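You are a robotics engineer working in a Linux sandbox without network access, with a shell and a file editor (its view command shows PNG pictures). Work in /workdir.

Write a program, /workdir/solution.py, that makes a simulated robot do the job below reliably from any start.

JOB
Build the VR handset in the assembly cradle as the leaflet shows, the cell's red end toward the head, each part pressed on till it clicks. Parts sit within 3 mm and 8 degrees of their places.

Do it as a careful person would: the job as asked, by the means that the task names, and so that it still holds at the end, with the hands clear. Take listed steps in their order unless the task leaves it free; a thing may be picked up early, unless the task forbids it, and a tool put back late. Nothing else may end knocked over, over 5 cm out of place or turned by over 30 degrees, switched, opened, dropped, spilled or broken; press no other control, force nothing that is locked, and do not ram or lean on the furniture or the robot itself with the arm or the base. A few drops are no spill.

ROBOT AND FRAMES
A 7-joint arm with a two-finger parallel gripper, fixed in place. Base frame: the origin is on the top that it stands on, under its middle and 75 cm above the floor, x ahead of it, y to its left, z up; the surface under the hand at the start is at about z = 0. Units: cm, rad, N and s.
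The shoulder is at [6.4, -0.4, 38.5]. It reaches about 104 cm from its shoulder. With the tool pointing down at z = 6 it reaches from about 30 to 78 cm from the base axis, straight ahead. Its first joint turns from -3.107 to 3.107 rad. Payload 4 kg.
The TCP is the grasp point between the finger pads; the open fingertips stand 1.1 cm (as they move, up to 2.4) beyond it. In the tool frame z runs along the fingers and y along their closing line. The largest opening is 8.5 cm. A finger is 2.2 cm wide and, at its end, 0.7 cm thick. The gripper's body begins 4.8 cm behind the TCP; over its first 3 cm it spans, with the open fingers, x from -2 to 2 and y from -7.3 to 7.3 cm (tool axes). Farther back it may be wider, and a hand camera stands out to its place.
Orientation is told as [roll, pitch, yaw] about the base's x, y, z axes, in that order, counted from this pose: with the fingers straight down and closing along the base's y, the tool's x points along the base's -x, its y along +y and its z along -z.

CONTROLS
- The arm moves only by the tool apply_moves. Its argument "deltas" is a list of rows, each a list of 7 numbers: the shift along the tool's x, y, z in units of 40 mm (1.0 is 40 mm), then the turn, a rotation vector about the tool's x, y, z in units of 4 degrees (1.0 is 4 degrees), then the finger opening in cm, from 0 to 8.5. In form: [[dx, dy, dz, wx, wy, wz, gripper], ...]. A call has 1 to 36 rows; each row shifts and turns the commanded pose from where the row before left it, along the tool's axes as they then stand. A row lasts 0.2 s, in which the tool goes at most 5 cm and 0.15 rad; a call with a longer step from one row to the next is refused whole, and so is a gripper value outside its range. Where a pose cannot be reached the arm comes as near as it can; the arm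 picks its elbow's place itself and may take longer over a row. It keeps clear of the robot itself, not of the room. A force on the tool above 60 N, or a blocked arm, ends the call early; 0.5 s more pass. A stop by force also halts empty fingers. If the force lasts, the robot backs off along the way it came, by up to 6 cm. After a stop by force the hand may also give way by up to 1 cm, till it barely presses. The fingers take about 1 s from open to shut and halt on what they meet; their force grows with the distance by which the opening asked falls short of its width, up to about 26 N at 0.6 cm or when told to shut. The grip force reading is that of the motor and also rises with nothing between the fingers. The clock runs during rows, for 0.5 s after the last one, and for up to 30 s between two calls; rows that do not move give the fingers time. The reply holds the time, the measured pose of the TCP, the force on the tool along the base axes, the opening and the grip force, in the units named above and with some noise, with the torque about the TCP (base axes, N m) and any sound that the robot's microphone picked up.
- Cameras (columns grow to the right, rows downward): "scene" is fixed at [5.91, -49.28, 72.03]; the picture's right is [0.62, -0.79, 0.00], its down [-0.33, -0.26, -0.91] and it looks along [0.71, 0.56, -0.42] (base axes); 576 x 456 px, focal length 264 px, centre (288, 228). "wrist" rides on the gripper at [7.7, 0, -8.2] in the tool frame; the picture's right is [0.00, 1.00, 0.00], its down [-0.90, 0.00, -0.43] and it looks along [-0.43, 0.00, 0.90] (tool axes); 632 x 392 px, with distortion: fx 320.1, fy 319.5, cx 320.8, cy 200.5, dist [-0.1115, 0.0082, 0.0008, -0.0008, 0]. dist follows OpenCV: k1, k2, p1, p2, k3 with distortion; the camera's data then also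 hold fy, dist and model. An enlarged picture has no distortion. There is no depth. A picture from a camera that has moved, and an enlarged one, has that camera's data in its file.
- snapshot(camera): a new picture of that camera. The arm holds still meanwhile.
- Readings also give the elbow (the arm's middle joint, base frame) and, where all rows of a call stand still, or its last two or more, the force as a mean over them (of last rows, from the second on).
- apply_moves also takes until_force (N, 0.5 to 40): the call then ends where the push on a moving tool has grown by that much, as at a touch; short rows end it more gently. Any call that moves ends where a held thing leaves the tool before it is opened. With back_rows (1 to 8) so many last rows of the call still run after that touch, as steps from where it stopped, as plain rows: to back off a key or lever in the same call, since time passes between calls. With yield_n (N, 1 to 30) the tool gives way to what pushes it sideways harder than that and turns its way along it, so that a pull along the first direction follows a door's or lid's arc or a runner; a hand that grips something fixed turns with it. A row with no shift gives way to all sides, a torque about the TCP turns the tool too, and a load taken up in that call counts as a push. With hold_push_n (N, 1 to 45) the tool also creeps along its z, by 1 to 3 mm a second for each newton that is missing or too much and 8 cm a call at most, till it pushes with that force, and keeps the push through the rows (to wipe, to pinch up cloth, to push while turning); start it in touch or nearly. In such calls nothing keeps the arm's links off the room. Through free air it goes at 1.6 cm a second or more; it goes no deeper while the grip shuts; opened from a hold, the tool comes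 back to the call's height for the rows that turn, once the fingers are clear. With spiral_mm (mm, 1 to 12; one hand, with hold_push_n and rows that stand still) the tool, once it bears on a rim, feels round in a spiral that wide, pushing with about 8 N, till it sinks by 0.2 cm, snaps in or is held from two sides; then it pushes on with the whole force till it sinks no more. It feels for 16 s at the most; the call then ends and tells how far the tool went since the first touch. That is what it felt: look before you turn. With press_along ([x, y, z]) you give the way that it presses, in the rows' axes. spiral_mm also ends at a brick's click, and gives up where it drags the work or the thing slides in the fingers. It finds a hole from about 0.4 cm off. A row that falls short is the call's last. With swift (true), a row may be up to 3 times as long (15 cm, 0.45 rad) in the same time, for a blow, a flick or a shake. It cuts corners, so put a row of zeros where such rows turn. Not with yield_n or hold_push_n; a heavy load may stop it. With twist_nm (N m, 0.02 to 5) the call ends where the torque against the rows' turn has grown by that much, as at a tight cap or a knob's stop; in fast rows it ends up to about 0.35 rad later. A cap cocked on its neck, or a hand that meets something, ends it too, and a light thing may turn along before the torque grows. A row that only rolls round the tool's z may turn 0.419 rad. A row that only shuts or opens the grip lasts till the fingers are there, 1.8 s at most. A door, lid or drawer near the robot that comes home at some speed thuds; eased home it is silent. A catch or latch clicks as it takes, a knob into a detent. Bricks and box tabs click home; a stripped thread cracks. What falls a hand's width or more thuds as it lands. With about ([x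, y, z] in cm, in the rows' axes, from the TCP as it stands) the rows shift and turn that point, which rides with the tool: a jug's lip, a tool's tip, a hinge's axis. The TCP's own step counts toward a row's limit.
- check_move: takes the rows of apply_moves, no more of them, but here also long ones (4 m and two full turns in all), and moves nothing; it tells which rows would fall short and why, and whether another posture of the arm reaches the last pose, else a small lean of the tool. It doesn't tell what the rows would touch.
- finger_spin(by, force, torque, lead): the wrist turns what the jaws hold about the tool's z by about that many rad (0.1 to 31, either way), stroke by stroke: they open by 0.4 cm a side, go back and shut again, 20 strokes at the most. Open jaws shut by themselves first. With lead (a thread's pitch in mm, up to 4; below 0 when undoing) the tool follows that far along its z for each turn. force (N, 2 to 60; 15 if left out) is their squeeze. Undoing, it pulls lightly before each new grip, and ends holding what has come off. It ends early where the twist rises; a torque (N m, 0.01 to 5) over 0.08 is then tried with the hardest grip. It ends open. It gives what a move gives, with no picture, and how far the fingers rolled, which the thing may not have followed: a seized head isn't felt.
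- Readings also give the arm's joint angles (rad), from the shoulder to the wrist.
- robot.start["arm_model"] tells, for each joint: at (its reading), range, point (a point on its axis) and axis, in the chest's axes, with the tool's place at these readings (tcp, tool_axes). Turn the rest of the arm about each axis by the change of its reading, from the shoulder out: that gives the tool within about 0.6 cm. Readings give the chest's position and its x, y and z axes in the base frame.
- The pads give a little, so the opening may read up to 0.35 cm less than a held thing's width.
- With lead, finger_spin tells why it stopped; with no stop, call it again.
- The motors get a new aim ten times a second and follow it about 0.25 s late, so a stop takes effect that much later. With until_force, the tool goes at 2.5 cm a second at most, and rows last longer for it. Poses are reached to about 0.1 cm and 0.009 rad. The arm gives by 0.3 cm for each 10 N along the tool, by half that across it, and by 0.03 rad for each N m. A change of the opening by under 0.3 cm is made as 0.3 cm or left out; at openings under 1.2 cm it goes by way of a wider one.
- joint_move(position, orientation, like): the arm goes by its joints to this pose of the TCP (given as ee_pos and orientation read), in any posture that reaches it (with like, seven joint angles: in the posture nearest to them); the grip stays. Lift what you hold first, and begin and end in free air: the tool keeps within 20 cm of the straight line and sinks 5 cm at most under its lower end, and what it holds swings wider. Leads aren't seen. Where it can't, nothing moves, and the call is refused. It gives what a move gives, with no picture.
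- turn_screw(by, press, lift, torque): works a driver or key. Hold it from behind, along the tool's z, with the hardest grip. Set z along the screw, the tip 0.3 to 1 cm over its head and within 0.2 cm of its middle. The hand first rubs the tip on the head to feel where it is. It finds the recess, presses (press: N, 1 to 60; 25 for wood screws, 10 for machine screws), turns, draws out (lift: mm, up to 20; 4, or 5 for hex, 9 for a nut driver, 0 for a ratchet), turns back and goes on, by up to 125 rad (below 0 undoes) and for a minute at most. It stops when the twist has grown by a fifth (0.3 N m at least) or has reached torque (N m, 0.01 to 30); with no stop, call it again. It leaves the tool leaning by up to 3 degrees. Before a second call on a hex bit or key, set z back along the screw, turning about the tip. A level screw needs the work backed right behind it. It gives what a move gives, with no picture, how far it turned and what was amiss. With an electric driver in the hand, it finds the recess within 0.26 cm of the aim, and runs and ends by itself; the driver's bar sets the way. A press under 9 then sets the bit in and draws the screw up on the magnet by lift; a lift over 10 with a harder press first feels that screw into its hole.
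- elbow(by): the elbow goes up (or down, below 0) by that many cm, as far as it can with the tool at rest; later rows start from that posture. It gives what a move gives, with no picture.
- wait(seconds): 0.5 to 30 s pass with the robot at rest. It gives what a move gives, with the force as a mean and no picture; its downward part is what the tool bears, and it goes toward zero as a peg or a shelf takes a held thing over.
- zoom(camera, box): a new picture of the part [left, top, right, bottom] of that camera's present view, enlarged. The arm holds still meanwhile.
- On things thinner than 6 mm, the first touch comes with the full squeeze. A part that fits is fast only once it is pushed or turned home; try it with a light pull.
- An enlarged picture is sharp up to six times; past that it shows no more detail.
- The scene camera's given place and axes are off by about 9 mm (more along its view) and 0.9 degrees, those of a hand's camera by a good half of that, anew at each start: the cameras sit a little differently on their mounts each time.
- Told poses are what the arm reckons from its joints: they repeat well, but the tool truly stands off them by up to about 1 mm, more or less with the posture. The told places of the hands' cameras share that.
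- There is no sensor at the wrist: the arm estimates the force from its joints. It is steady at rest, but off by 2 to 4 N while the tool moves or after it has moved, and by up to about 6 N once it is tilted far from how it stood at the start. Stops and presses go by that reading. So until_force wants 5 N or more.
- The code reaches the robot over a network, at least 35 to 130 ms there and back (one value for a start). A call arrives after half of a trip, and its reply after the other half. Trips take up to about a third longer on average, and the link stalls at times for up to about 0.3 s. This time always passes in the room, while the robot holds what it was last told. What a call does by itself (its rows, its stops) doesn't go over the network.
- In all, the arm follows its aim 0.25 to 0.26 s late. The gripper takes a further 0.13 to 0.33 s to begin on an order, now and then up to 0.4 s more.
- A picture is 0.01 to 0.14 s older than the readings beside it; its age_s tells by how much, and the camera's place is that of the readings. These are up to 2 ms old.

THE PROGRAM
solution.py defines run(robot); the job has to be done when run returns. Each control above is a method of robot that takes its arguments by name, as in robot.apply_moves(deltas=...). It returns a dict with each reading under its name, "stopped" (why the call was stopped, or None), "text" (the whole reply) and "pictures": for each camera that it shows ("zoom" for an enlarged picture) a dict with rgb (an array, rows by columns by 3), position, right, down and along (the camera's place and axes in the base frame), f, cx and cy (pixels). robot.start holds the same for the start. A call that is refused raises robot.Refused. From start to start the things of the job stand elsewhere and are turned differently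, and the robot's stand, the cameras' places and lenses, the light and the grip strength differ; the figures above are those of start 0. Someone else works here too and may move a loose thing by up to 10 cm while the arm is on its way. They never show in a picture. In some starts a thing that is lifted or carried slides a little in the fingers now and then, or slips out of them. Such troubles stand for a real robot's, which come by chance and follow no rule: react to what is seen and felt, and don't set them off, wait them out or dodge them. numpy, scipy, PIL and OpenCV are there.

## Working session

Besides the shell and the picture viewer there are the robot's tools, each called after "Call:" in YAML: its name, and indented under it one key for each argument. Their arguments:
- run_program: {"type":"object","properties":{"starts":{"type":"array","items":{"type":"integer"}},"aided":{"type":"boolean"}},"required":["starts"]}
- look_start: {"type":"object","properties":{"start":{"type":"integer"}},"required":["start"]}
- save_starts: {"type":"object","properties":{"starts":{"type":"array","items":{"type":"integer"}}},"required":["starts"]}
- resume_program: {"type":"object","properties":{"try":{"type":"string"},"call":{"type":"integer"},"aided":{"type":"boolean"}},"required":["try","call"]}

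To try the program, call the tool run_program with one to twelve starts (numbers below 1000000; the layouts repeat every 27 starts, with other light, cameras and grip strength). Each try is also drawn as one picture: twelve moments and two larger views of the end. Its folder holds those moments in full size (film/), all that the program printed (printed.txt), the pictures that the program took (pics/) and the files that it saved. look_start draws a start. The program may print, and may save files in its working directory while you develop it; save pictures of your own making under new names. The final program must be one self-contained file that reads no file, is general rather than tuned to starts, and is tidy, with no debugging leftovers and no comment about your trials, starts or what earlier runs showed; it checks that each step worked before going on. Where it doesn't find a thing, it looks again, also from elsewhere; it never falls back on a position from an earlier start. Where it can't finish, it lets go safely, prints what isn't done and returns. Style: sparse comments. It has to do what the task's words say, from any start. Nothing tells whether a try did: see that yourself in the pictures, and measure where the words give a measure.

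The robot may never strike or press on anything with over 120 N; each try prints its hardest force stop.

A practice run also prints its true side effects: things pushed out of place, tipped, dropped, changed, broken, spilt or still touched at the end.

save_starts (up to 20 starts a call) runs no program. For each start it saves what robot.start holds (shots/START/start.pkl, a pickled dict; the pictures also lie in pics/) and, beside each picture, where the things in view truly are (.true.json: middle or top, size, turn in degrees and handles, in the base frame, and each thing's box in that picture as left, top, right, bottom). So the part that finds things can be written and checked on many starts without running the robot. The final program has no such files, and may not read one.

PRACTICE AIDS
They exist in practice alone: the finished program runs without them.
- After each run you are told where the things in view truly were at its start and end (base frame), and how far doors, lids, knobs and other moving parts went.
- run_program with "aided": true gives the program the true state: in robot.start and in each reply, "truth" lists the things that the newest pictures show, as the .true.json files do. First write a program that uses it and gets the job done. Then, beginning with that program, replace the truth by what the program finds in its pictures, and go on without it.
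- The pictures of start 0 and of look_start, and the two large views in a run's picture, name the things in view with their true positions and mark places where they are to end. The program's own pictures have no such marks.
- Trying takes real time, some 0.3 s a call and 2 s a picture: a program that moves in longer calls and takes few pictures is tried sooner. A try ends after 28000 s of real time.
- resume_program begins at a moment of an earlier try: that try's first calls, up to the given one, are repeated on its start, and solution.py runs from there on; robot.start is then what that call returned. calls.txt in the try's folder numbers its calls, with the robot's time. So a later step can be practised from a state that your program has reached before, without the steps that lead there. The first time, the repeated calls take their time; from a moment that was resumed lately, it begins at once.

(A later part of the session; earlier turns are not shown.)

```bash
cd /workdir; cat src/g_plan.py; cat src/e_search.py
```

```text
# ---------------------------------------------------------------- planning

HOVER = 3.0
SHAKING_HEIGHT = 6.0
ENTRY = 0.35
LEANS = (0, 0.1, -0.1, 0.2, -0.2, 0.35, -0.35, 0.5, -0.5, 0.62, -0.62, 0.78, -0.78, 0.95, -0.95)
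VARIANTS = [(0, 0, 0), (0, 0, 0.2), (0.13, 0, 0), (-0.13, 0, 0), (0, 0.25, 0), (0, -0.25, 0), (0, 0.5, 0), (0, -0.5, 0)]
PARKING_COST = 6
BLOCKER_COST = 10
ROUGH_COST = 18
NO_WAY = math.inf, None, frozenset()


def grip_frames(part):
    """Each grip with the frame of its fingertips. A fallen part is also taken off centre, to be stood up."""
    for grip, half_turn in itertools.product(part.grips, (0, pi)):
        frame = part.pose @ flat(grip.x, grip.y, grip.z, grip.yaw + half_turn)
        if upright(part.pose):
            yield grip, frame
        elif abs(frame[2, 1]) < 0.25:
            middle = apply(part.pose, (grip.x, grip.y, part.model.centre[2]))
            frame = flat(*middle[:2], lowest(part.model, part.pose) + 0.16, math.atan2(-frame[0, 1], frame[1, 1]))
            along = apply(inv(frame) @ part.pose, part.model.corners)[:, 0]
            for shift in sorted({0, max(along.min() + 1.58, 0), min(along.max() - 1.58, 0)}):
                yield replace(grip, cost=grip.cost + 0.3 * abs(shift)), frame @ flat(shift)
    for yaw in np.arange(12) * pi / 6:
        frame = flat(*part.middle[:2], lowest(part.model, part.pose) + 0.22, yaw)
        across = apply(inv(frame) @ part.pose, part.model.corners)[:, 1]
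        if np.ptp(across) < OPEN - 1.5:
            yield Grip(0, 0, 0.22, 0, np.ptp(across), ROUGH_COST + np.ptp(across), firm=False, rough=True), frame


def tipped(T, cargo):
    """The pose of a caught part, tipped in a few ways that have its host hang downhill."""
    x, y, _ = sum(apply(place, thing.model.centre) for thing, place in cargo.items())
    bearings = math.atan2(y, x) + np.array([-0.8, 0, 0.8])
    return [T @ pose(turn=apply(flat(yaw=bearing), (0, 0.7, 0))) for bearing in bearings]


@dataclass
class Grasp:
    """A tool pose on a part, the part's pose in the hand once it is squeezed, and its width before and after."""
    tool: np.ndarray
    held: np.ndarray
    span: float
    width: float
    firm: bool
    rough: bool
    cost: float


@dataclass
class Move:
    """A way to take a part, and what hangs on it, somewhere: to fit it, to park it or to shake it free."""
    part: Part
    cargo: dict
    grasp: Grasp
    opening: float
    purpose: str
    target: np.ndarray
    blockers: set
    cost: float


class Planner:
    def __init__(self, arm, desk):
        self.arm, self.desk = arm, desk
        self.failed = []

    def effort(self, tool):
        """The arm's strain, and more for a pose at which something has gone wrong before."""
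        misses = [twist(inv(T) @ tool) for T in self.failed]
        return self.arm.strain(tool) + 4 * sum(norm(miss[:3]) < 1.5 and norm(miss[3:]) < 0.15 for miss in misses)

    def crowding(self, bodies, but=(), touch_desk=False):
        """The cost of the tight room round these bodies, and the loose parts that are in their way."""
        cost, blockers = 0.0, set()
        for model, T in bodies:
            for thing, room in self.desk.room(model, T, but).items():
                loose = thing in self.desk.parts and not thing.fitted
                if room < 0 and loose:
                    blockers.add(thing)
                elif room < 0 and (thing or not touch_desk):
                    return math.inf, blockers
                elif thing:
                    weight = 1.5 if loose or thing.tall else 0.3
                    cost = max(cost, weight * ramp(room, 1.8 if thing.tall else 0.4, 0) ** 2)
        return cost + BLOCKER_COST * len(blockers), blockers

    def approach(self, part, tool, width, opening):
        """The cost of coming in to this pose and shutting or opening the fingers there."""
        hand, shut, start = hand_model(round(opening, 1)), hand_model(round(width, 1)), backed(tool)
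        half_way = pose((start - tool)[:3, 3] / 2) @ tool
        return self.crowding([(hand, tool), (shut, tool), (hand, half_way), (hand, start)], [part])

    def grasps(self, part):
        """The grasps of the part that the arm can reach, cheapest first."""
        found, stands = [], upright(part.pose)
        for (grip, frame), lean, (roll, skew, lift) in itertools.product(grip_frames(part), LEANS, VARIANTS):
            if skew and (grip.rough or not part.period):
                continue
            edge = 1.1 * np.clip(lean / 0.9, -1, 1)
            height = lift + (1.1 - abs(edge)) * abs(math.sin(lean)) + abs(roll) * grip.width / 4
            if abs(lean) > 0.3 and stands and part.shape is not board_shape:
                height += 0.22 - grip.z
            square_on = pose((0, 0, height), (0, lean, 0)) @ down(-edge, 0, fingertip(grip.width))
            tool = frame @ pose(turn=(roll, 0, skew)) @ square_on
            cost = grip.cost + 3 * abs(lean) + 2 * tilt(tool @ FLIP) ** 2 + 25 * abs(roll) + 8 * abs(skew) + 6 * lift
            cost += max(self.effort(tool), self.effort(backed(tool)))
            span = min(grip.width / math.cos(skew) + 2.2 * abs(math.tan(skew)), 2 * norm(part.model.half[:2]))
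            firm = grip.firm and stands and abs(lean) < 0.3 and not roll and not skew
            found.append(Grasp(tool, inv(frame @ square_on) @ part.pose, span, grip.width, firm, grip.rough, cost))
        return sorted((grasp for grasp in found if grasp.cost < math.inf), key=lambda grasp: grasp.cost)

    def seating(self, part, grasp):
        """The cheapest way to seat a part that is held so: cost, the part's pose and what is in the way."""
        best = NO_WAY
        for target in part.alike(self.desk.cradle.pose @ part.seat):
            tool = raised(target, part.drop) @ inv(grasp.held)
            cost = self.effort(raised(tool, HOVER))
            if cost < best[0]:
                tight, blockers = self.approach(part, tool, grasp.width, grasp.width + 0.7)
                if cost + tight < best[0]:
                    best = cost + tight, target, blockers
        return best

    def pressing(self, part, seat):
        """The tool pose and opening with which the fingertips rest on top of the seated part."""
        options = []
        for top, half_turn in itertools.product(part.tops, (0, pi)):
            tool = seat @ down(top.x, top.y, top.z + fingertip(top.width), top.yaw + half_turn)
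            turn = abs(self.arm.polar(tool)[3] - self.arm.polar(self.arm.aim)[3])
            tight, _ = self.approach(part, tool, top.width, top.width)
            options.append((self.effort(tool) + turn + tight, tool, top.width))
        cost, tool, opening = min(options, key=lambda option: option[0])
        if cost >= BLOCKER_COST:
            raise Setback(f"no room to press on the {part.name}")
        return tool, opening

    def free_spots(self, part):
        """Places in front of the cradle to put a part down, roomiest and nearest first."""
        spots = apply(self.desk.cradle.pose, [(x, y, 1) for x in range(-24, 25, 2) for y in range(-24, -7, 2)])
        room = np.min([thing.model.distance(apply(inv(thing.pose), spots + (0, 0, z))) - 5 * thing.tall
                       for thing in self.desk.things([part]) for z in (0, 8)], axis=0) - part.model.radius
        reach = norm(spots[:, :2] - self.arm.axis)
        cost = np.maximum(5 - room, 0) ** 2 + np.maximum(abs(reach - 47) - 10, 0) + 0.1 * norm(spots - part.middle)
        return [spots[k] for k in np.argsort(cost)[:9:4] if room[k] > 0.5]

    def parking(self, part, grasp, spots):
        """The cheapest way to put down a part that is held so: upright if that can be, or else on its side."""
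        held, width, poses = grasp.held, grasp.width, [np.eye(4)]
        if grasp.rough:
            poses = [grasp.tool @ held]
        elif held[2, 2] > 0.1:
            pitch = math.atan2(held[0, 2], held[2, 2])
            poses = [FLIP @ pose(turn=(0, side - pitch, 0)) @ held for side in (pi / 2, -pi / 2)]
        options = []
        for (rank, spot), T, yaw in itertools.product(enumerate(spots), poses, np.arange(8) * pi / 4):
            T = flat(yaw=heading(self.desk.cradle.pose) + yaw) @ T
            target = grounded(part.model, pose(spot - apply(T, part.model.centre)) @ T)
            tool = target @ inv(held)
            drop = max(0.15, 0.12 - lowest(hand_model(round(width, 1)), tool))
            tool = raised(tool, drop)
            if tilt(tool @ FLIP) < 1.1 and drop < (1 if tilt(target) > 0.5 else 0.16):
                options.append((self.effort(tool) + 0.5 * rank + 0.3 * abs(wrap(yaw)), target, tool))
        for cost, target, tool in sorted(options, key=lambda option: option[0])[:10]:
            cost += self.approach(part, tool, width, width + 1.2)[0] + tilt(tool @ FLIP) ** 2
            if cost < BLOCKER_COST:
                return cost + PARKING_COST * (1 if upright(target) else 3), target, set()
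        return NO_WAY

    def shaking(self, cargo, grasp, spots):
        """The cheapest place over which a caught part can be tipped."""
        best, hand = NO_WAY, hand_model(round(grasp.width, 1))
        for (rank, spot), yaw in itertools.product(enumerate(spots), np.arange(8) * pi / 4):
            target = flat(*spot[:2], SHAKING_HEIGHT, yaw)
            tools = [T @ inv(grasp.held) for T in (target, *tipped(target, cargo))]
            cost = rank + max(self.effort(tool) for tool in tools)
            if cost < best[0]:
                tight, blockers = self.crowding([(hand, tool) for tool in tools], cargo)
                best = min(best, (cost + tight, target, blockers), key=lambda way: way[0])
        return best

    def move(self, part, fit=True):
        """The cheapest move of the part: to its seat if that is asked and one grasp does it, else out of the way."""
        best, spots, host = None, self.free_spots(part), self.desk.host(part)
        cargo = {thing: inv(part.pose) @ thing.pose for thing in (part, host) if thing}
        for grasp in self.grasps(part):
            may_fit, limit = fit and grasp.firm, best.cost if best else math.inf
            if grasp.cost + (0 if may_fit or host else PARKING_COST) >= limit:
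                continue
            ways = [(*self.approach(part, grasp.tool, grasp.width, grasp.span + slack), slack) for slack in (1.5, 0.7)]
            tight, blockers, slack = min(ways, key=lambda way: way[0] - way[2])
            cost = grasp.cost + tight + 1.5 - slack
            if cost >= limit:
                continue
            if host:
                purpose, end = "shake", self.shaking(cargo, grasp, spots)
            else:
                purpose, end = "fit", self.seating(part, grasp) if may_fit else NO_WAY
                if end[0] > PARKING_COST and not end[2] and cost + PARKING_COST < limit:
                    aside = self.parking(part, grasp, spots)
                    if aside[0] < end[0]:
                        purpose, end = "park", aside
            if cost + end[0] < limit:
                best = Move(part, cargo, grasp, grasp.span + slack, purpose, end[1], blockers | end[2], cost + end[0])
        return best

    def burdens(self, part):
        """The loose parts that lie on this one, or where the handset is to be."""
        shell = self.desk.shell
        seats = [raised(self.desk.cradle.pose @ shell.seat, z) for z in (0, 1.5, 3)]
        return [other for other in self.desk.loose(part)
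                if min(gap(shell.model, T, other.model, other.pose) for T in seats) < 0.4
                or min(gap(part.model, raised(part.pose, z), other.model, other.pose) for z in (0.6, 1.2)) < -0.04
                and other.middle[2] > other.model.centre[2] + 0.3]

    def is_clear(self, poses, bodies, ends, but):
        """Whether the bodies have room at these poses: more, and most of all below, away from the way's ends."""
        for tool in poses:
            spare = min(0.12 * norm(ends - tool[:3, 3]).min(), 1.0)
            sag = min(0.8 * norm(ends[:, :2] - tool[:2, 3]).min(), 1.2) * self.desk.caution
            if self.arm.strain(tool) == math.inf and spare > 0.5:
                return False
            for (model, offset), T in itertools.product(bodies, (raised(tool, -sag), tool)):
                if min(self.desk.room(model, T @ offset, but).values()) < spare - 0.15:
                    return False
        return True

    def route(self, goal, opening, cargo):
        """Waypoints on a low, free way to the goal, or None. The cargo maps things to their poses in the hand."""
        start = self.arm.aim
        ends = np.array([start[:3, 3], goal[:3, 3]])
        bodies = [(hand_model(round(opening, 1)), np.eye(4))] + [(thing.model, T) for thing, T in cargo.items()]

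        def clear(a, b):
            return self.is_clear(self.arm.way(a, b, 2)[:-1], bodies, ends, cargo)

        @functools.cache
        def exit_clear(end, k):
            return clear((start, goal)[end], shifts[k] @ (start, goal)[end])

        rise = abs(ends[1, 2] - ends[0, 2])
        shifts = [flat(z=z) for z in (0, 2, 4, 7, 12, 20, 30, 40, rise)]
        shifts += [pose(point) for r, z in ((5, 0), (6, 4), (14, 5), (14, 30)) for point in circle(r, z, n=8)]
        pairs = sorted(itertools.product(range(len(shifts)), repeat=2), key=lambda pair: (
            1.2 * sum(norm(shifts[k][:3, 3]) for k in pair)
            + norm(ends[0] - ends[1] + (shifts[pair[0]] - shifts[pair[1]])[:3, 3])))
        open_pairs = (pair for pair in pairs if exit_clear(0, pair[0]) and exit_clear(1, pair[1]))
        for tries, (a, b) in enumerate(open_pairs):
            if (tries < 30 or a == b or tries % 7 == 0) and clear(shifts[a] @ start, shifts[b] @ goal):
                return [shifts[a] @ start] * bool(a) + [shifts[b] @ goal] * bool(b) + [goal]
        return None

    def vantages(self, point, radius, earlier=()):
        """Tool poses that show a patch of the desk, best first, from another side than the earlier eyes."""
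        eye = np.array([7.7, 0, -8.2])
        ring = np.vstack([point, circle(min(radius, 3), 0, n=6) + point, circle(radius, 0, n=6) + point])
        spin = self.arm.polar(self.arm.aim)[3]
        options = []
        for yaw, lean, far in itertools.product(np.arange(12) * pi / 6, (0, 0.3, -0.3, 0.6, -0.6), (1, 1.5)):
            aim = eye + far * max(18, radius / 0.36) * np.array([-0.225, 0, 0.974])
            tool = flat(*point, yaw) @ pose(turn=(0, lean, 0)) @ FLIP @ pose(-aim)
            cost = self.effort(tool) + abs(lean) + far + 0.25 * abs(self.arm.polar(tool)[3] - spin)
            if cost < math.inf:
                at = apply(tool, eye)
                cost += 8 * sum(model.hides(apply(inv(T), at), apply(inv(T), ring)).mean()
                                for model, T, _ in self.desk.screens())
                cost += 5 * sum(ramp(norm(unit(at - point) - unit(other - point)), 0.55, 0.2) for other in earlier)
                options.append((cost, tool))
        for _, tool in sorted(options, key=lambda option: option[0]):
            if min(self.desk.room(hand_model(OPEN), tool).values()) > 1:
                yield tool


# ---------------------------------------------------------------- finding things

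# Ranges of brightness, of red over green and of blue over green, as logarithms against the desk's.
COLOURS = {
    "pale": ((-0.4, 1), (-0.2, 0), (0.06, 0.2)),
    "shade": ((-0.7, 1), (-0.2, 0.01), (0, 0.2)),
    "black": ((-3, -0.85), (-0.45, 0.1), (-0.1, 0.3)),
    "hole": ((-3, -0.4), (-0.6, 0.05), (-0.05, 0.25)),
    "metal": ((-1.25, 1), (-0.25, 0.02), (-0.03, 0.5)),
    "green": ((-1, -0.1), (-1, -0.2), (-0.4, 0.04)),
    "teal": ((-1.3, 0), (-1.2, -0.25), (-0.01, 0.2)),
    "red": ((-1.5, -0.3), (0.35, 1.5), (-0.08, 0.15)),
    "orange": ((-1.2, 0.2), (0.25, 0.9), (-1.2, -0.25)),
    "stripe": ((-0.6, 0.3), (-0.8, -0.18), (0.04, 0.25)),
    "wood": ((-0.8, 0.2), (0.06, 0.3), (-0.5, -0.12)),
    "paper": ((-0.5, 1), (-0.2, 0), (0.03, 0.2)),
    "grey": ((-0.5, 0.6), (-0.2, 0.04), (-0.04, 0.2)),
    "blue": ((-2, 0), (-1.5, -0.15), (0.35, 1.5)),
}


def ramp(x, zero, one):
    return np.clip((x - zero) / (one - zero), 0, 1)


def ranked(fits):
    return sorted(fits, key=lambda fit: -fit[0])


def top(fits):
    return max(fits, key=lambda fit: fit[0], default=(0.0, None))


def likeness(colour, rgb, desk):
    """How well each row of pixels passes for the named colour."""
    r, g, b = np.moveaxis(np.log((rgb + 6) / (desk + 6)), -1, 0)
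    share = 1
    for value, (low, high), soft in zip((g, r - g, b - g), COLOURS[colour], (0.3, 0.08, 0.05)):
        share = share * ramp(value, low - soft, low) * ramp(value, high + soft, high)
    return 0.15 + 0.85 * ramp(share.mean(-1), 0, 0.6)


def resemblance(view, model, T, others=()):
    """Rates how much of the model is in sight at this pose, and whether its colours are right."""
    eye = apply(inv(T), view.eye)

    def in_sight(points):
        points = apply(T, points)
        uv = view.project(points[~view.blocked(points, others)])
        return uv[view.inside(uv)]

    outline = model.points[model.outline(eye)]
    score = ramp(len(in_sight(outline)) / min(len(outline), 350), 0.1, 0.45)
    for colour, skin in model.skin.items():
        uv = in_sight(skin[~model.hides(eye, skin)])
        if len(uv) > 3:
            score *= likeness(colour, sample(view.smooth, uv[None]), view.optics.desk)[0]
    return score


def best_fit(views, model, starts, spread, reaches=(0.3, 0.2, 0.12, 0.08, 0.06), others=(), axes=np.eye(4)):
    """Refines from each start. Returns the best rating, from 0 to 1, and its pose."""
    fits = []
    for start in starts:
        T, support = refine(views, model, start, spread, reaches, others, axes)
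        fits.append((support * max(resemblance(view, model, T, others) for view in views), T))
    return top(fits)


def held_fit(view, model, held, width):
    """The rating and the pose in the hand of a gripped thing; by edges alone, as it is in the hand's shadow."""
    pinch = view.tool @ flat(z=fingertip(width) - 0.4)
    rest = inv(pinch) @ view.tool @ held

    def attempt(x, z, pitch, sliding, turning):
        spread = (0.12, 0.05, 0.3 if sliding else 0.008,
                  0.005, 0.15 if turning else 0.008, 0.001 if model.plain else 0.02)
        T, support = refine([view], model, pinch @ pose((x, 0, z), (0, pitch, 0)) @ rest, spread, axes=view.tool)
        slip = twist(inv(pinch) @ T @ inv(rest))
        doubt = 0.03 * (sliding + turning) + norm(slip * (0.3, 0.3, 0.08 if slip[2] > 0 else 0.4, 0.4, 0.4, 0.4))
        return support - doubt, inv(view.tool) @ T

    fits = [attempt(x, 0, 0, False, False) for x in (0, -0.15, 0.15)]
    if max(rating for rating, _ in fits) < 0.88:
        for x, z in itertools.product((0, -0.3, 0.3), (0, 0.35, 0.7)):
            fits += [attempt(x, z, 0, True, False)] + [attempt(x, z, pitch, True, True) for pitch in (-0.2, 0, 0.2)]
    return top(fits)


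def nudged(T, by):
    return [T] + [pose(shift) @ T for shift in circle(by, 0, n=4)]


class Ground:
    """A patch of a level plane redrawn from above, over which outlines are slid."""

    def __init__(self, view, frame, half, others=(), height=0.0):
        self.view, self.height, self.level = view, height, height + 1.2
        native = view.f / norm(frame[:3, 3] - view.eye)
        self.scale = min(native, 14)
        self.extent = 2 * np.array(half, float)
        self.frame = flat(*frame[:2, 3], self.level, heading(frame)) @ flat(-half[0], -half[1])
        source = cv2.GaussianBlur(view.rgb, (0, 0), 0.6 * native / self.scale)
        self.rgb = sample(source, view.project(self.grid(self.scale)))
        coarse = self.grid(2)
        hidden = view.blocked(coarse.reshape(-1, 3), others).reshape(coarse.shape[:2])
        seen = view.inside(view.project(coarse)) & ~hidden
        self.seen = cv2.resize(np.float32(seen), self.rgb.shape[1::-1]) > 0.8
        shades = np.log(self.rgb + 25)
        slope = (cv2.Sobel(shades, -1, 1, 0) + 1j * cv2.Sobel(shades, -1, 0, 1)) / 8
        power = (abs(slope) ** 2).mean(2)
        edges = (slope ** 2).mean(2) / (power + 0.014 ** 2) * (0.4 + 0.6 * power / (power + 0.05 ** 2)) * self.seen
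        self.edges = np.float32(np.dstack([edges.real, edges.imag, abs(edges)]))

    def cells(self, scale):
        return np.ceil(self.extent * scale).astype(int)

    def grid(self, scale):
        x, y = np.meshgrid(*[(np.arange(n) + 0.5) / n * e for n, e in zip(self.cells(scale), self.extent)])
        return apply(self.frame, np.dstack([x, y, 0 * x]))

    def search(self, model, stances, turns, most=4):
        """The likeliest poses of the model, among these stances turned about the vertical."""
        cells = self.cells(min(np.clip(15 / model.radius, 2.5, 9), self.scale))
        scale = cells / self.extent
        field = cv2.GaussianBlur(cv2.resize(self.edges, cells, interpolation=cv2.INTER_AREA), (0, 0), 0.8)
        field = (field[..., 0] + 1j * field[..., 1]) / (field[..., 2] + 0.35 * scale[0] / self.scale)
        shape = [fft.next_fast_len(int(n + model.radius * scale[0])) for n in field.shape]
        spectrum = fft.fft2(np.complex64(field), shape)
        eye = apply(inv(self.frame), self.view.eye)
        fine = np.array(self.rgb.shape[1::-1]) / self.extent

        def cast(points):
            return eye[:2] + (points - eye)[:, :2] * eye[2] / (eye[2] - points[:, 2:]) - self.extent / 2

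        found = []
        for stance, turn in zip(stances, turns):
            for yaw in np.linspace(0, turn, int(turn * model.radius * scale[0] / 1.9) + 1, endpoint=False):
                T = flat(*self.extent / 2, -self.level, yaw) @ stance
                own_eye = apply(inv(T), eye)
                ids = model.outline(own_eye)
                ids = ids[apply(T, model.points[ids])[:, 2] < 5]
                at = cast(apply(T, model.points[ids]))
                along = (cast(apply(T, model.points[ids] + 0.01 * model.tangents[ids])) - at) @ (100, 100j)
                stamp = np.zeros(shape, np.complex64)
                np.add.at(stamp, tuple((np.rint(at * scale).astype(int)[:, ::-1] % shape).T), -along ** 2)
                fit = fft.ifft2(spectrum * fft.fft2(stamp).conj()).real[:cells[1], :cells[0]]
                fit /= max((abs(along) ** 2).sum(), 40)
                rows, columns = np.nonzero((fit > 0.1) & (fit == cv2.dilate(fit, np.ones((5, 5)))))
                if not len(rows):
                    continue
                best = np.argsort(-fit[rows, columns])[:150]
                places, score = (np.c_[columns, rows][best] + 0.5) / scale, fit[rows, columns][best]
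                for colour, skin in model.skin.items():
                    skin = apply(T, skin[~model.hides(own_eye, skin)])
                    skin = skin[skin[:, 2] < 9]
                    if len(skin) > 3:
                        rgb = sample(self.rgb, (places[:, None] + cast(skin)) * fine - 0.5)
                        score = score * likeness(colour, rgb, self.view.optics.desk)
                found += [(score[k], flat(*places[k], -self.level, yaw) @ stance) for k in np.argsort(-score)[:most]]
        kept = []
        for score, T in ranked(found):
            apart = (norm(apply(T, model.corners) - apply(K, model.corners)).max() > 1.5 for _, K in kept)
            if len(kept) < most and all(apart):
                kept.append((score, T))
        return [(score, self.frame @ T) for score, T in kept]


def settle(view, model, guess):
    """The pose of a thing whose turn is known, but whose place may be some centimetres off."""
    ground = Ground(view, guess, (model.radius + 3, model.radius + 3))
    starts = [guess] + [T for z in (-0.9, 0, 0.9) for _, T in ground.search(model, [flat(z=z)], [0], 1)]
    return best_fit([view], model, starts, (1, 1, 0.8, 0.012, 0.012, 0.05), (0.5, 0.35, 0.25, 0.15, 0.1, 0.08))


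def desk_colour(view, cradle):
    ring = np.vstack([circle(r, 0, n=60) * (1, 0.55, 1) for r in (12, 13, 14, 15)])
    return np.median(sample(view.smooth, view.project(apply(cradle, ring))[None])[0], axis=0)
```

```bash
cd /workdir; cat dev/z_debug.py; cat dev/z_drop.py; ls runs | tail -12; grep -n "OUTOFREACH" runs/068_start139/trace.txt | head -5
```

```text
# ---- development only
import pickle, sys, time as _time
np.set_printoptions(suppress=True, precision=2, linewidth=200)
_LOG = []; _B = []
def _wrap(cls, name, after):
    f = getattr(cls, name) if cls else globals()[name]
    def g(*a, **k):
        r = f(*a, **k); 
        try: after(r, sys._getframe(1 + (sys._getframe(1).f_code.co_name == "_dsend")).f_code.co_name, *a)
        except Exception as e: _p("DEBUG ERROR", name, repr(e))
        return r
    setattr(cls, name, g) if cls else globals().__setitem__(name, g)
def _p(*a): print(f"  {getattr(_B[0].arm, 't', 0):.0f}", *a, file=_F, flush=True)
def _T(T): return "None" if T is None else f"{T[:3,3]} y{math.degrees(heading(T)):.1f} t{math.degrees(tilt(T)):.1f}"
def _name(m): return next((t.name for t in (_B[0].desk.cradle, _B[0].desk.rest, *_B[0].desk.fixtures, *_B[0].desk.parts) if t.model is m), "assembly")
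def _read(r, c, arm, reply): arm.t = reply["time"]; arm.reply = reply
def _shoot(v, c, cam, *a):
    v.n = len(_LOG); v.fits = []
    _LOG.append(dict(tag=c, jpg=cv2.imencode(".jpg", np.uint8(v.rgb), [1, 96])[1], f=v.told_f, cx=v.middle[0] + .5, cy=v.middle[1] + .5, tool=v.tool, width=cam.arm.width, fits=v.fits, t=cam.arm.t))
def _fit(r, c, views, model, starts, *a, **k):
    if c in ("settle", "rocked", "triangulate", "map_fixtures") or c == "recognise" and (sys._getframe(3).f_code.co_name == "sightings" or r[0] < 0.15): return
    for v in views: v.fits.append((_name(model), *r))
    _p(c, f"#{views[-1].n}", _name(model), f"{r[0]:.2f}", _T(r[1]), *(["d", twist(inv(starts[0]) @ r[1]) * [1, 1, 1, 57, 57, 57]] if c in ("aim_grasp", "seat_fits", "park") else []))
def _held(r, c, view, model, held, width):
    name = _B[0].load.part.name; view.fits.append((name, r[0], view.tool @ r[1])); _LOG[view.n]["held"] = held
    P = flat(z=fingertip(width) - 0.4); _p("in_hand", f"#{view.n}", name, f"{r[0]:.2f}", "slip", twist(inv(P) @ r[1] @ inv(held) @ P) * [1, 1, 1, 57, 57, 57])
_S = []
def _ref(r, c, views, *a, **k):
    if "check_shell" in (c, sys._getframe(3).f_code.co_name):
        _S.append(r)
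        if len(_S) == 5:
            T, s = max(_S, key=lambda f: f[1]); _S.clear(); d = _B[0].desk
            _p("shell", f"#{views[0].n} {s:.2f}", twist(inv(d.cradle.pose @ d.shell.seat) @ T) * [1, 1, 1, 57, 57, 57])
_wrap(None, "held_fit", _held); _wrap(None, "refine", _ref)
_wrap(Arm, "spiral", lambda r, c, arm, *a: _p("SPIRAL", _F_(arm), repr(arm.reply["text"][:260])))
_wrap(Arm, "take_posture", lambda r, c, arm, *a: _p("POSTURE", c, arm.joints, _F_(arm)))
def _F_(arm): return f"z{arm.tool[2,3]:.2f} F{arm.reply['wrist_force']} w{arm.width} g{arm.reply['gripper_force']} {'CLICK' if arm.clicked else ''}"
_wrap(Arm, "read", _read); _wrap(Camera, "shoot", _shoot); _wrap(None, "best_fit", _fit)
_wrap(Arm, "feel", lambda r, c, arm, *a: _p(c, f"feel left {r:.2f}", _F_(arm)))
_wrap(Arm, "send", lambda r, c, arm, *a, **k: (c in ("press", "set_grip") or arm.reply.get("heard") or "out of reach" in arm.reply["text"] or arm.stopped and c != "feel") and _p(c, _F_(arm), arm.reply.get("heard") or "", arm.stopped or "", "OUTOFREACH" * ("out of reach" in arm.reply["text"])))
_wrap(Builder, "travel", lambda r, c, b, *a: _p(c, "at", b.arm.polar(b.arm.tool), "j", b.arm.joints))
_wrap(Desk, "sightings", lambda r, c, d, g, t, s: _p("sight", t.name, [f"{x:.2f} {T[:2,3]}" for x, T in r[:3]]))
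_wrap(Planner, "move", lambda m, c, *a, **k: _p("MOVE", m and f"{m.part.name} {m.purpose} cost {m.cost:.1f} open {m.opening:.1f} blockers {[b.name for b in m.blockers]} held {twist(FLIP @ m.grasp.held)}"))
_wrap(Camera, "calibrate", lambda r, c, cam, *a: _p("cal", _T(r), twist(inv(cam.told) @ cam.mount) * [1, 1, 1, 57, 57, 57], round(cam.zoom, 4)))
def _tri(r, c, d, views, part, starts):
    for v in views: v.fits.append((part.name, *r))
    _p("triangulate", f"#{views[-1].n}", part.name, f"{r[0]:.2f}", _T(r[1]))
_wrap(Desk, "triangulate", _tri)
_wrap(Desk, "map_fixtures", lambda r, c, d, v: _p("fixtures", [t.pose is not None and (inv(d.cradle.pose) @ t.pose)[:2, 3] for t in d.fixtures]))
_init = Builder.__init__
def _i(self, robot): _B.append(self); _init(self, robot)
Builder.__init__ = _i
_run = run; _print = print
def print(*a, **k):
    if "file" in k or not str(a[0]).endswith(": fitted"): _print(*a, **k) if "file" in k else _print(str(a[0])[:75])
    if "file" not in k: _p("***", *a)
def run(robot):
    global _F
    _F = open("trace.txt", "w")
    try: _run(robot)
    finally:
        c = _B[0].camera
        pickle.dump((_LOG, c.told, c.mount, c.zoom, c.desk, _B[0].desk.cradle.pose), open("dbg.pkl", "wb")); _print("cpu", round(_time.process_time()))

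# ---- development only: lets parts fall on their way
_send0 = Arm.send; _dropped = set(); _rng = []
def _dsend(self, poses, **options):
    b = _B[0]; m = getattr(b, "load", None)
    if not _rng: _rng.append(np.random.default_rng(int(abs(self.robot.start["ee_pos"][0] * 1e3 + self.robot.start["ee_pos"][1] * 1e2))))
    if m and m.purpose == "fit" and m.part not in _dropped and sys._getframe(2).f_code.co_name == "travel":
        _dropped.add(m.part)
        if _rng[0].random() < (0.8 if "key" in m.part.name else 0.5):
            k = int(_rng[0].integers(0, len(poses))); chunk = (poses + poses[-1:] * 4)[:k + 4]
            if len(chunk) > 36: _send0(self, chunk[:-36]); k -= len(chunk) - 36; chunk = chunk[-36:]
            steps = [twist(inv(a) @ c) for a, c in zip([self.aim] + chunk, chunk)]
            rows = [[*(s[:3] / 4).tolist(), *(np.degrees(s[3:]) / 4).tolist(), float(self.width + 0.8) if i >= k - 2 else 0.0] for i, s in enumerate(steps)]
            self.read(self.robot.apply_moves(deltas=rows)); self.aim = self.tool if self.stopped else chunk[-1]
            self.stopped = f"DROP {k}/{len(poses)} left the tool"; return False
    return _send0(self, poses, **options)
Arm.send = _dsend
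067_start132
067_start134
067_start135
067_start136
068_start137
068_start138
068_start139
068_start140
068_start141
068_start142
068_start143
068_start145
409:  384 go z6.61 F[-0.2, -2.2, -0.2] w3.08 g0.0 CLICK   OUTOFREACH
411:  384 go z7.76 F[-0.7, -2.0, -0.3] w3.08 g0.0 CLICK   OUTOFREACH
413:  385 go z8.83 F[0.1, -1.2, 0.7] w3.08 g0.1 CLICK   OUTOFREACH
415:  386 go z9.51 F[0.7, -0.8, 0.8] w3.08 g0.0 CLICK   OUTOFREACH
417:  387 go z10.16 F[0.8, -0.4, -0.9] w3.08 g0.0 CLICK   OUTOFREACH
```

```bash
cd /workdir; sed -n 395,432p runs/068_start139/trace.txt | cut -c1-220; tail -30 runs/068_start139/calls.txt | cut -c1-200
```

```text
  358 seat_fits #70 stick module 0.00 [29.48 23.52  2.62] y-0.1 t0.0 d [0. 0. 0. 0. 0. 0.]
  363 look at [36.76  0.44 11.92  1.12 -0.54  0.26] j [ 1.21  0.98  0.67  1.8   3.04 -0.9  -2.17]
  363 triangulate #71 stick module 0.33 [38.94 14.29  1.54] y121.3 t104.7
  367 look at [35.38  0.06 10.1   0.99 -0.    0.  ] j [ 0.41  0.72  0.49  2.18  2.31 -0.43 -1.34]
  367 recognise #72 stick module 0.79 [43.1   6.76  0.8 ] y104.3 t90.0
  367 recognise #72 stick module 0.79 [43.1   6.76  0.8 ] y104.3 t90.0
  367 recognise #72 stick module 0.63 [43.17  6.92  1.5 ] y123.2 t90.0
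  367 seat_fits #72 stick module 0.00 [29.48 23.52  2.02] y-0.1 t0.0 d [0. 0. 0. 0. 0. 0.]
  367 seat_fits #72 stick module 0.00 [29.48 23.52  2.22] y-0.1 t0.0 d [0. 0. 0. 0. 0. 0.]
  367 seat_fits #72 stick module 0.00 [29.48 23.52  2.42] y-0.1 t0.0 d [0. 0. 0. 0. 0. 0.]
  367 seat_fits #72 stick module 0.00 [29.48 23.52  2.62] y-0.1 t0.0 d [0. 0. 0. 0. 0. 0.]
  371 look at [39.02  0.19 10.54  0.86 -0.45  0.39] j [ 0.8   1.04  0.6   1.6   2.99 -1.08 -2.33]
  371 triangulate #73 stick module 0.82 [43.13  6.74  0.8 ] y89.0 t90.0
  371 MOVE stick module park cost 9.8 open 3.1 blockers [] held [ 0.97  0.   -2.82  1.6  -0.   -2.7 ]
  384 go z6.61 F[-0.2, -2.2, -0.2] w3.08 g0.0 CLICK   OUTOFREACH
  384 *** stick module: the arm fell short of a pose
  384 go z7.76 F[-0.7, -2.0, -0.3] w3.08 g0.0 CLICK   OUTOFREACH
  384 *** stick module: the arm fell short of a pose
  385 go z8.83 F[0.1, -1.2, 0.7] w3.08 g0.1 CLICK   OUTOFREACH
  385 *** stick module: the arm fell short of a pose
  386 go z9.51 F[0.7, -0.8, 0.8] w3.08 g0.0 CLICK   OUTOFREACH
  386 *** stick module: the arm fell short of a pose
  387 go z10.16 F[0.8, -0.4, -0.9] w3.08 g0.0 CLICK   OUTOFREACH
  387 *** stick module: the arm fell short of a pose
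  388 go z10.75 F[-1.1, -0.2, -2.3] w3.08 g0.0 CLICK   OUTOFREACH
  388 *** stick module: the arm fell short of a pose
  388 go z11.69 F[-0.5, 0.9, -1.3] w3.08 g0.0 CLICK   OUTOFREACH
  388 *** stick module: the arm fell short of a pose
  389 go z12.43 F[1.5, -0.9, -0.9] w3.08 g0.1 CLICK   OUTOFREACH
  389 *** stick module: the arm fell short of a pose
  390 go z12.70 F[1.5, -1.6, 0.0] w3.08 g0.1 CLICK   OUTOFREACH
  390 *** stick module: the arm fell short of a pose
  391 go z13.12 F[0.8, -0.2, -0.2] w3.08 g0.0 CLICK   OUTOFREACH
  391 *** stick module: the arm fell short of a pose
  392 go z13.52 F[0.8, -2.1, -0.6] w3.08 g0.1 CLICK   OUTOFREACH
  392 *** stick module: the arm fell short of a pose
  392 go z14.12 F[0.8, -0.5, -0.8] w3.08 g0.1 CLICK   OUTOFREACH
  392 *** stick module: the arm fell short of a pose
189 355.6 s elbow
190 355.7 s zoom
191 358.4 s apply_moves
192 358.5 s zoom
193 361.1 s apply_moves
194 362.6 s elbow
195 362.6 s zoom
196 367.3 s apply_moves
197 367.3 s zoom
198 369.7 s apply_moves
199 371.1 s elbow
200 371.1 s zoom
201 383.7 s apply_moves
202 384.5 s apply_moves
203 385.3 s apply_moves
204 386.1 s apply_moves
205 386.8 s apply_moves
206 387.6 s apply_moves
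207 388.4 s apply_moves
208 389.2 s apply_moves
209 390.0 s apply_moves
210 390.7 s apply_moves
211 391.5 s apply_moves
212 392.2 s apply_moves
213 393.0 s apply_moves
214 393.8 s apply_moves
215 394.5 s apply_moves
216 395.3 s apply_moves
217 396.1 s apply_moves
218 396.8 s apply_moves
```

```bash
cd /workdir; grep -n "MOVE\|aim_grasp\|\*\*\*" runs/068_start137/trace.txt | tail -30 | cut -c1-220
```

```text
378:  611 aim_grasp #86 cell 0.11 [11.58 21.61 -0.01] y-15.7 t0.0 d [-0.04  0.05  0.01 -0.    0.02  0.85]
379:  611 *** cell: the cell is not where it was
384:  618 MOVE cell park cost 14.7 open 2.1 blockers [] held [-1.44  0.   -2.67 -1.44  0.   -2.79]
386:  624 aim_grasp #89 cell 0.10 [11.62 21.58 -0.01] y-15.7 t0.0 d [-0.04  0.01  0.01  0.    0.02  0.89]
387:  624 *** cell: the cell is not where it was
392:  631 MOVE cell park cost 14.8 open 2.1 blockers [] held [-1.44  0.   -2.67 -1.44  0.   -2.79]
394:  637 aim_grasp #92 cell 0.08 [11.54 21.66 -0.01] y-15.6 t0.0 d [-0.11  0.09  0.01  0.    0.02  0.9 ]
395:  637 *** cell: the cell is not where it was
400:  645 MOVE cell park cost 14.8 open 2.1 blockers [] held [-1.44  0.   -2.67 -1.44  0.   -2.79]
402:  651 aim_grasp #95 cell 0.12 [11.63 21.59 -0.01] y-16.0 t0.0 d [-0.01  0.03  0.01  0.    0.01  0.57]
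403:  651 *** cell: the cell is not where it was
408:  658 MOVE cell park cost 14.8 open 2.1 blockers [] held [-1.44  0.   -2.67 -1.44  0.   -2.79]
410:  664 aim_grasp #98 cell 0.10 [11.53 21.62 -0.01] y-15.6 t0.0 d [-0.11  0.04  0.01 -0.    0.02  1.02]
411:  664 *** cell: the cell is not where it was
416:  672 MOVE cell park cost 14.8 open 2.1 blockers [] held [-1.44  0.   -2.67 -1.44  0.   -2.79]
418:  678 aim_grasp #101 cell 0.10 [11.64 21.59 -0.01] y-16.0 t0.0 d [0.03 0.06 0.01 0.   0.02 0.59]
419:  678 *** cell: the cell is not where it was
424:  685 MOVE cell park cost 14.8 open 2.1 blockers [] held [-1.44  0.   -2.67 -1.44  0.   -2.79]
426:  692 aim_grasp #104 cell 0.11 [11.55 21.61 -0.01] y-15.6 t0.0 d [-0.09  0.06  0.01 -0.    0.02  0.94]
427:  692 *** cell: the cell is not where it was
432:  699 MOVE cell park cost 14.8 open 2.1 blockers [] held [-1.44 -0.   -2.67 -1.44  0.   -2.79]
434:  706 aim_grasp #107 cell 0.11 [11.6  21.59 -0.01] y-15.8 t0.0 d [-0.04  0.01  0.01 -0.    0.02  0.9 ]
435:  706 *** cell: the cell is not where it was
440:  712 MOVE cell park cost 14.8 open 2.1 blockers [] held [-1.44  0.   -2.67 -1.44  0.   -2.79]
442:  719 aim_grasp #110 cell 0.13 [11.51 21.59 -0.01] y-15.6 t0.0 d [-0.11  0.02  0.01 -0.    0.02  0.95]
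443:  719 *** cell: the cell is not where it was
448:  726 MOVE cell park cost 14.8 open 2.1 blockers [] held [-1.44  0.   -2.67 -1.44  0.   -2.79]
450:  733 aim_grasp #113 cell 0.21 [11.6  21.61 -0.01] y-15.7 t0.0 d [-0.04  0.08  0.01 -0.    0.02  0.87]
451:  733 *** cell: the cell is not where it was
452:  733 *** Stopped, as the cell would not go in. Not fitted: cell, battery cover.
```

```bash
cd /workdir; cat src/c_view.py; sed -n 1,110p src/f_desk.py
```

```text
# ---------------------------------------------------------------- pictures

def sample(image, uv):
    uv = np.float32(uv)
    return cv2.remap(image, uv[..., 0], uv[..., 1], cv2.INTER_LINEAR, borderMode=cv2.BORDER_REPLICATE)


class View:
    """An undistorted picture of the hand camera, with the tool's pose when it was taken."""

    def __init__(self, picture, tool, optics):
        self.rgb = np.float32(picture["rgb"])
        self.size = np.array(self.rgb.shape[1::-1])
        self.told_f = picture["f"]
        self.middle = np.array([picture["cx"], picture["cy"]]) - 0.5
        self.tool, self.optics = tool, optics
        self.smooth = cv2.GaussianBlur(self.rgb, (0, 0), 0.8)
        self.blockers = []

    @property
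    def camera(self):
        return self.tool @ self.optics.mount

    @property
    def eye(self):
        return self.camera[:3, 3]

    @property
    def f(self):
        return self.told_f * self.optics.zoom

    def pixels(self, in_camera):
        return in_camera[..., :2] / np.maximum(in_camera[..., 2:], 0.1) * self.f + self.middle

    def project(self, points):
        return self.pixels(apply(inv(self.camera), points))

    def inside(self, uv, margin=2):
        return ((uv > margin) & (uv < self.size - 1 - margin)).all(-1)

    def blocked(self, points, others=()):
        hidden = np.zeros(len(points), bool)
        for model, T, grow in [*self.blockers, *others]:
            eye, ends = apply(inv(T), self.eye), apply(inv(T), points)
            near = norm(np.cross(unit(ends - eye), model.centre - eye)) < model.radius + 1
            hidden[near] |= model.hides(eye, ends[near], grow)
        return hidden

    def expected(self, model, T, others=(), most=700):
        """The visible edge points of a model: in its own frame, in pixels, and their normals."""
        to_camera = inv(self.camera) @ T
        ids = model.outline(inv(to_camera)[:3, 3])
        ids = ids[self.inside(self.pixels(apply(to_camera, model.points[ids])))]
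        ids = ids[~self.blocked(apply(T, model.points[ids]), others)]
        if len(ids) > most:
            ids = ids[np.linspace(0, len(ids) - 1, most).astype(int)]
        points = model.points[ids]
        placed = apply(to_camera, points)
        uv = self.pixels(placed)
        along = self.pixels(apply(to_camera, points + 0.01 * model.tangents[ids])) - uv
        keep = norm(along) * placed[:, 2] / self.f > 0.0025
        return points[keep], uv[keep], unit(along[keep])[:, ::-1] * (1, -1)

    def edges_near(self, uv, normals, reach):
        """For each point, the offset along its normal to the likeliest edge, and that edge's strength."""
        half = int(reach) + 3
        offsets = np.arange(-half, half + 1.0)
        line = uv[:, None] + offsets[:, None] * normals[:, None]
        side = (normals[:, ::-1] * (1, -1))[:, None]
        profile = sum(sample(self.smooth, line + k * side) for k in (-2, 0, 2)) / 3
        slope = norm(profile[:, 2:] - profile[:, :-2])
        before, here, after = slope[:, :-2], slope[:, 1:-1], slope[:, 2:]
        ratio = here / (4 + 0.06 * profile[:, 2:-2].mean(2))
        strength = ratio ** 2 / (1 + ratio ** 2) * ((here >= before) & (here > after))
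        best = (strength * ratio ** 0.25 * np.exp(-(offsets[2:-2] / reach) ** 2)).argmax(1)
        at = np.arange(len(uv)), best
        bend = np.maximum(2 * here[at] - before[at] - after[at], 1e-6)
        return offsets[2:-2][best] + np.clip((after[at] - before[at]) / (2 * bend), -0.5, 0.5), strength[at]

    def match(self, model, T, reach, others=()):
        """Pairs the model's visible edge points with picture edges at most `reach` cm away."""
        points, uv, normals = self.expected(model, T, others)
        if len(points) < 8:
            return None
        pixels = max(1.5, reach * self.f / norm(T[:3, 3] - self.eye))
        offsets, strength = self.edges_near(uv, normals, pixels)
        return Match(self, points, uv + offsets[:, None] * normals, normals, strength, pixels)


class Match:
    def __init__(self, view, points, found, normals, strength, reach):
        self.view, self.points, self.found, self.normals, self.strength = view, points, found, normals, strength
        self.scale = max(0.7, reach / 2.5)

    def misses(self, to_camera, zoom=1.0):
        uv = self.view.pixels(apply(to_camera, self.points) * (zoom, zoom, 1))
        return ((uv - self.found) * self.normals).sum(1) / self.scale


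def robust_fit(misses, strength, x, spread):
    """Gauss-Newton steps on edge misses, with x drawn toward zero as its spread says."""
    for _ in range(3):
        r = misses(x)
        J = np.array([(misses(x + 1e-5 * e) - r) / 1e-5 for e in np.eye(len(x))]).T
        w = 0.4 * (strength / (1 + r * r)) ** 2
        prior = 1 / np.square(spread)
        x = x - np.linalg.solve(J.T @ (J * w[:, None]) + np.diag(prior), J.T @ (w * r) + prior * x)
    return x


def refine(views, model, start, spread, reaches=(0.3, 0.2, 0.12, 0.08, 0.06), others=(), axes=np.eye(4)):
    """Fits a model's pose to the pictures. Returns it with the share of its edges that were found."""
    pivot = axes.copy()
    pivot[:3, 3] = apply(start, model.centre)
    rest = inv(pivot) @ start

    def moved(x):
        return pivot @ pose(x[:3], x[3:]) @ rest

    def misses(x):
        T = moved(x)
        return np.concatenate([m.misses(inv(m.view.camera) @ T) for m in matches])

    x = np.zeros(6)
    for reach in reaches:
        matches = [m for m in (view.match(model, moved(x), reach, others) for view in views) if m]
        if not matches:
            return start, 0.0
        strength = np.concatenate([m.strength for m in matches])
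        x = robust_fit(misses, strength, x, spread)
    return moved(x), float(np.mean(np.minimum(1.5 * strength, 1) / (1 + misses(x) ** 4)))


# ---------------------------------------------------------------- what is on the desk

LYING = (0.5, 0.5, 0.02, 0.002, 0.002, 0.15)
LEANING = (0.5, 0.5, 0.5, 0.2, 0.2, 0.2)


class Thing:
    """Something with a shape, which looks the same again after a turn by `period`."""

    def __init__(self, name, shape, step, period=2 * pi, margin=0.06):
        self.name, self.shape, self.period, self.margin = name, shape, period, margin
        self.model = Model(*shape(), step)
        self.tall = self.model.half[2] > 3
        self.pose = None

    @property
    def middle(self):
        return apply(self.pose, self.model.centre)

    def encloses(self, point):
        return (abs(apply(inv(self.pose), point) - self.model.centre) < self.model.half + (0, 0, 1)).all()


@dataclass
class Grip:
    """Where the fingertips go on a part. Only a firm grip serves to fit it; in a rough one it may turn."""
    x: float
    y: float
    z: float
    yaw: float
    width: float
    cost: float = 0.0
    firm: bool = True
    rough: bool = False


class Part(Thing):
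    """A part with its seat in the cradle, the force of its click, its grips and its spots to press on."""

    def __init__(self, name, shape, step, period, seat, click, grips, tops, falls=()):
        super().__init__(name, shape, step, period)
        self.seat, self.click, self.grips, self.tops = flat(*seat), click, grips, tops
        self.stances = [grounded(self.model, pose(turn=(0, pitch, 0)) @ pose(-self.model.centre))
                        for pitch in (0, *falls)]
        self.rolls = shape is cell_shape
        self.drop = 0.75 * self.rolls  # the fingers have no room in the battery bay
        self.swerve = 0.6 * (shape is cover_shape)  # it has to pass close by the face plate
        self.proof = 0.64 if self.model.plain else 0.5
        self.sure = self.leans = self.fitted = False
        self.presses = 0

    def tidy(self, T):
        """The plainest of the poses that look alike."""
        if self.rolls:
            return T @ pose(self.model.centre, (-math.atan2(T[2, 1], T[2, 2]), 0, 0)) @ pose(-self.model.centre)
        if self.period == 0 and tilt(T) > 0.1:
            return T @ flat(yaw=math.atan2(T[2, 1], T[2, 0]))
        return T

    def stiffen(self, spread):
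        """The spread for a fit, less the turn that a round part doesn't show."""
        return spread if self.period else (*spread[:5], 0.001)

    def squeezed(self, held, width):
        """The ways that the part may look between the fingers, which can flatten the rubber cap."""
        yield self.model
        if self.shape is cap_shape and width < 1.7:
            squash = inv(held) @ np.diag([1, width / 1.78, 1, 1]) @ held
            yield Model([Solid(solid.colour, apply(squash, solid.points)) for solid in self.model.solids], step=0.12)

    def alike(self, T):
        return [T @ flat(yaw=yaw) for yaw in np.arange(0, 6.28, self.period or pi / 4)]


def round_grips(z, width, count, shifts=(0,), firm=9):
    return [Grip(s * math.cos(yaw), s * math.sin(yaw), z, yaw, width, s * s, abs(s) < firm)
            for yaw in np.arange(count) * pi / count for s in shifts]


def handset_parts():
    """The parts in the leaflet's order."""
    def key(name, y):
        return Part(name, key_shape, 0.12, pi / 2, (-3.55, y, 2.4), 11, round_grips(0.9, 1.3, 2, (0, 0.45, -0.45)),
                    round_grips(1.9, 0, 2), (pi / 2, pi))

    return [
        Part("lower shell", shell_shape, 0.2, 2 * pi, (0, 0, 0.6), 0,
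             [Grip(-0.3, 0, 0.6, 0, 3.6), Grip(-2.75, 0, 1.0, 0, 5.8, 0.5), Grip(2.5, 0, 0.5, 0, 3.6, 1),
              Grip(-4.65, 0, 0.4, 0, 5.8, 1, False), Grip(5, 0, 0.3, 0, 3.6, 3, False)], []),
        Part("circuit board", board_shape, 0.2, 2 * pi, (-4.65, 0, 1.8), 14,
             [Grip(1.1, 0, 0.65, 0, 2.7), *(Grip(1.1, y, 0.65, pi / 2, 0.7, 1, False) for y in (1, -1))],
             [Grip(-0.6, 0, 0.46, pi / 2, 0)]),
        Part("stick module", module_shape, 0.12, pi / 2, (-5.65, 0, 2.02), 18,
             round_grips(0.45, 1.6, 2, (0, 0.45, -0.45)), round_grips(2.39, 0, 2), (pi / 2,)),
        key("first key", 1), key("second key", -1),
        Part("face plate", plate_shape, 0.2, 2 * pi, (-4.65, 0, 1.9), 21, round_grips(0.7, 5.8, 2, (0, 1.4, -1.4), 1),
             [Grip(0, 0, 1.8, 0, 4.1)]),
        Part("thumb cap", cap_shape, 0.12, 0, (-5.65, 0, 3.85), 11, round_grips(0.7, 1.8, 6), round_grips(1.56, 0, 2),
             (1.15, pi / 2, pi)),
        Part("cell", cell_shape, 0.2, 2 * pi, (2.75, 0, 1.45), 7,
             [Grip(x, 0, 0.28, 0, 1.38, abs(x), abs(x) < 1.1) for x in (0, 1, -1, 1.8, -1.8)],
             [Grip(0, 0, 1.38, 0, 0)]),
        Part("battery cover", cover_shape, 0.2, 2 * pi, (2.93, 0, 1.87), 19,
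             [Grip(x, 0, 0.65, 0, 3.6, abs(x), abs(x) < 1.1) for x in (0, 1, -1, 2.5, -2.5)], round_grips(1.47, 0, 2)),
    ]


class Desk:
```

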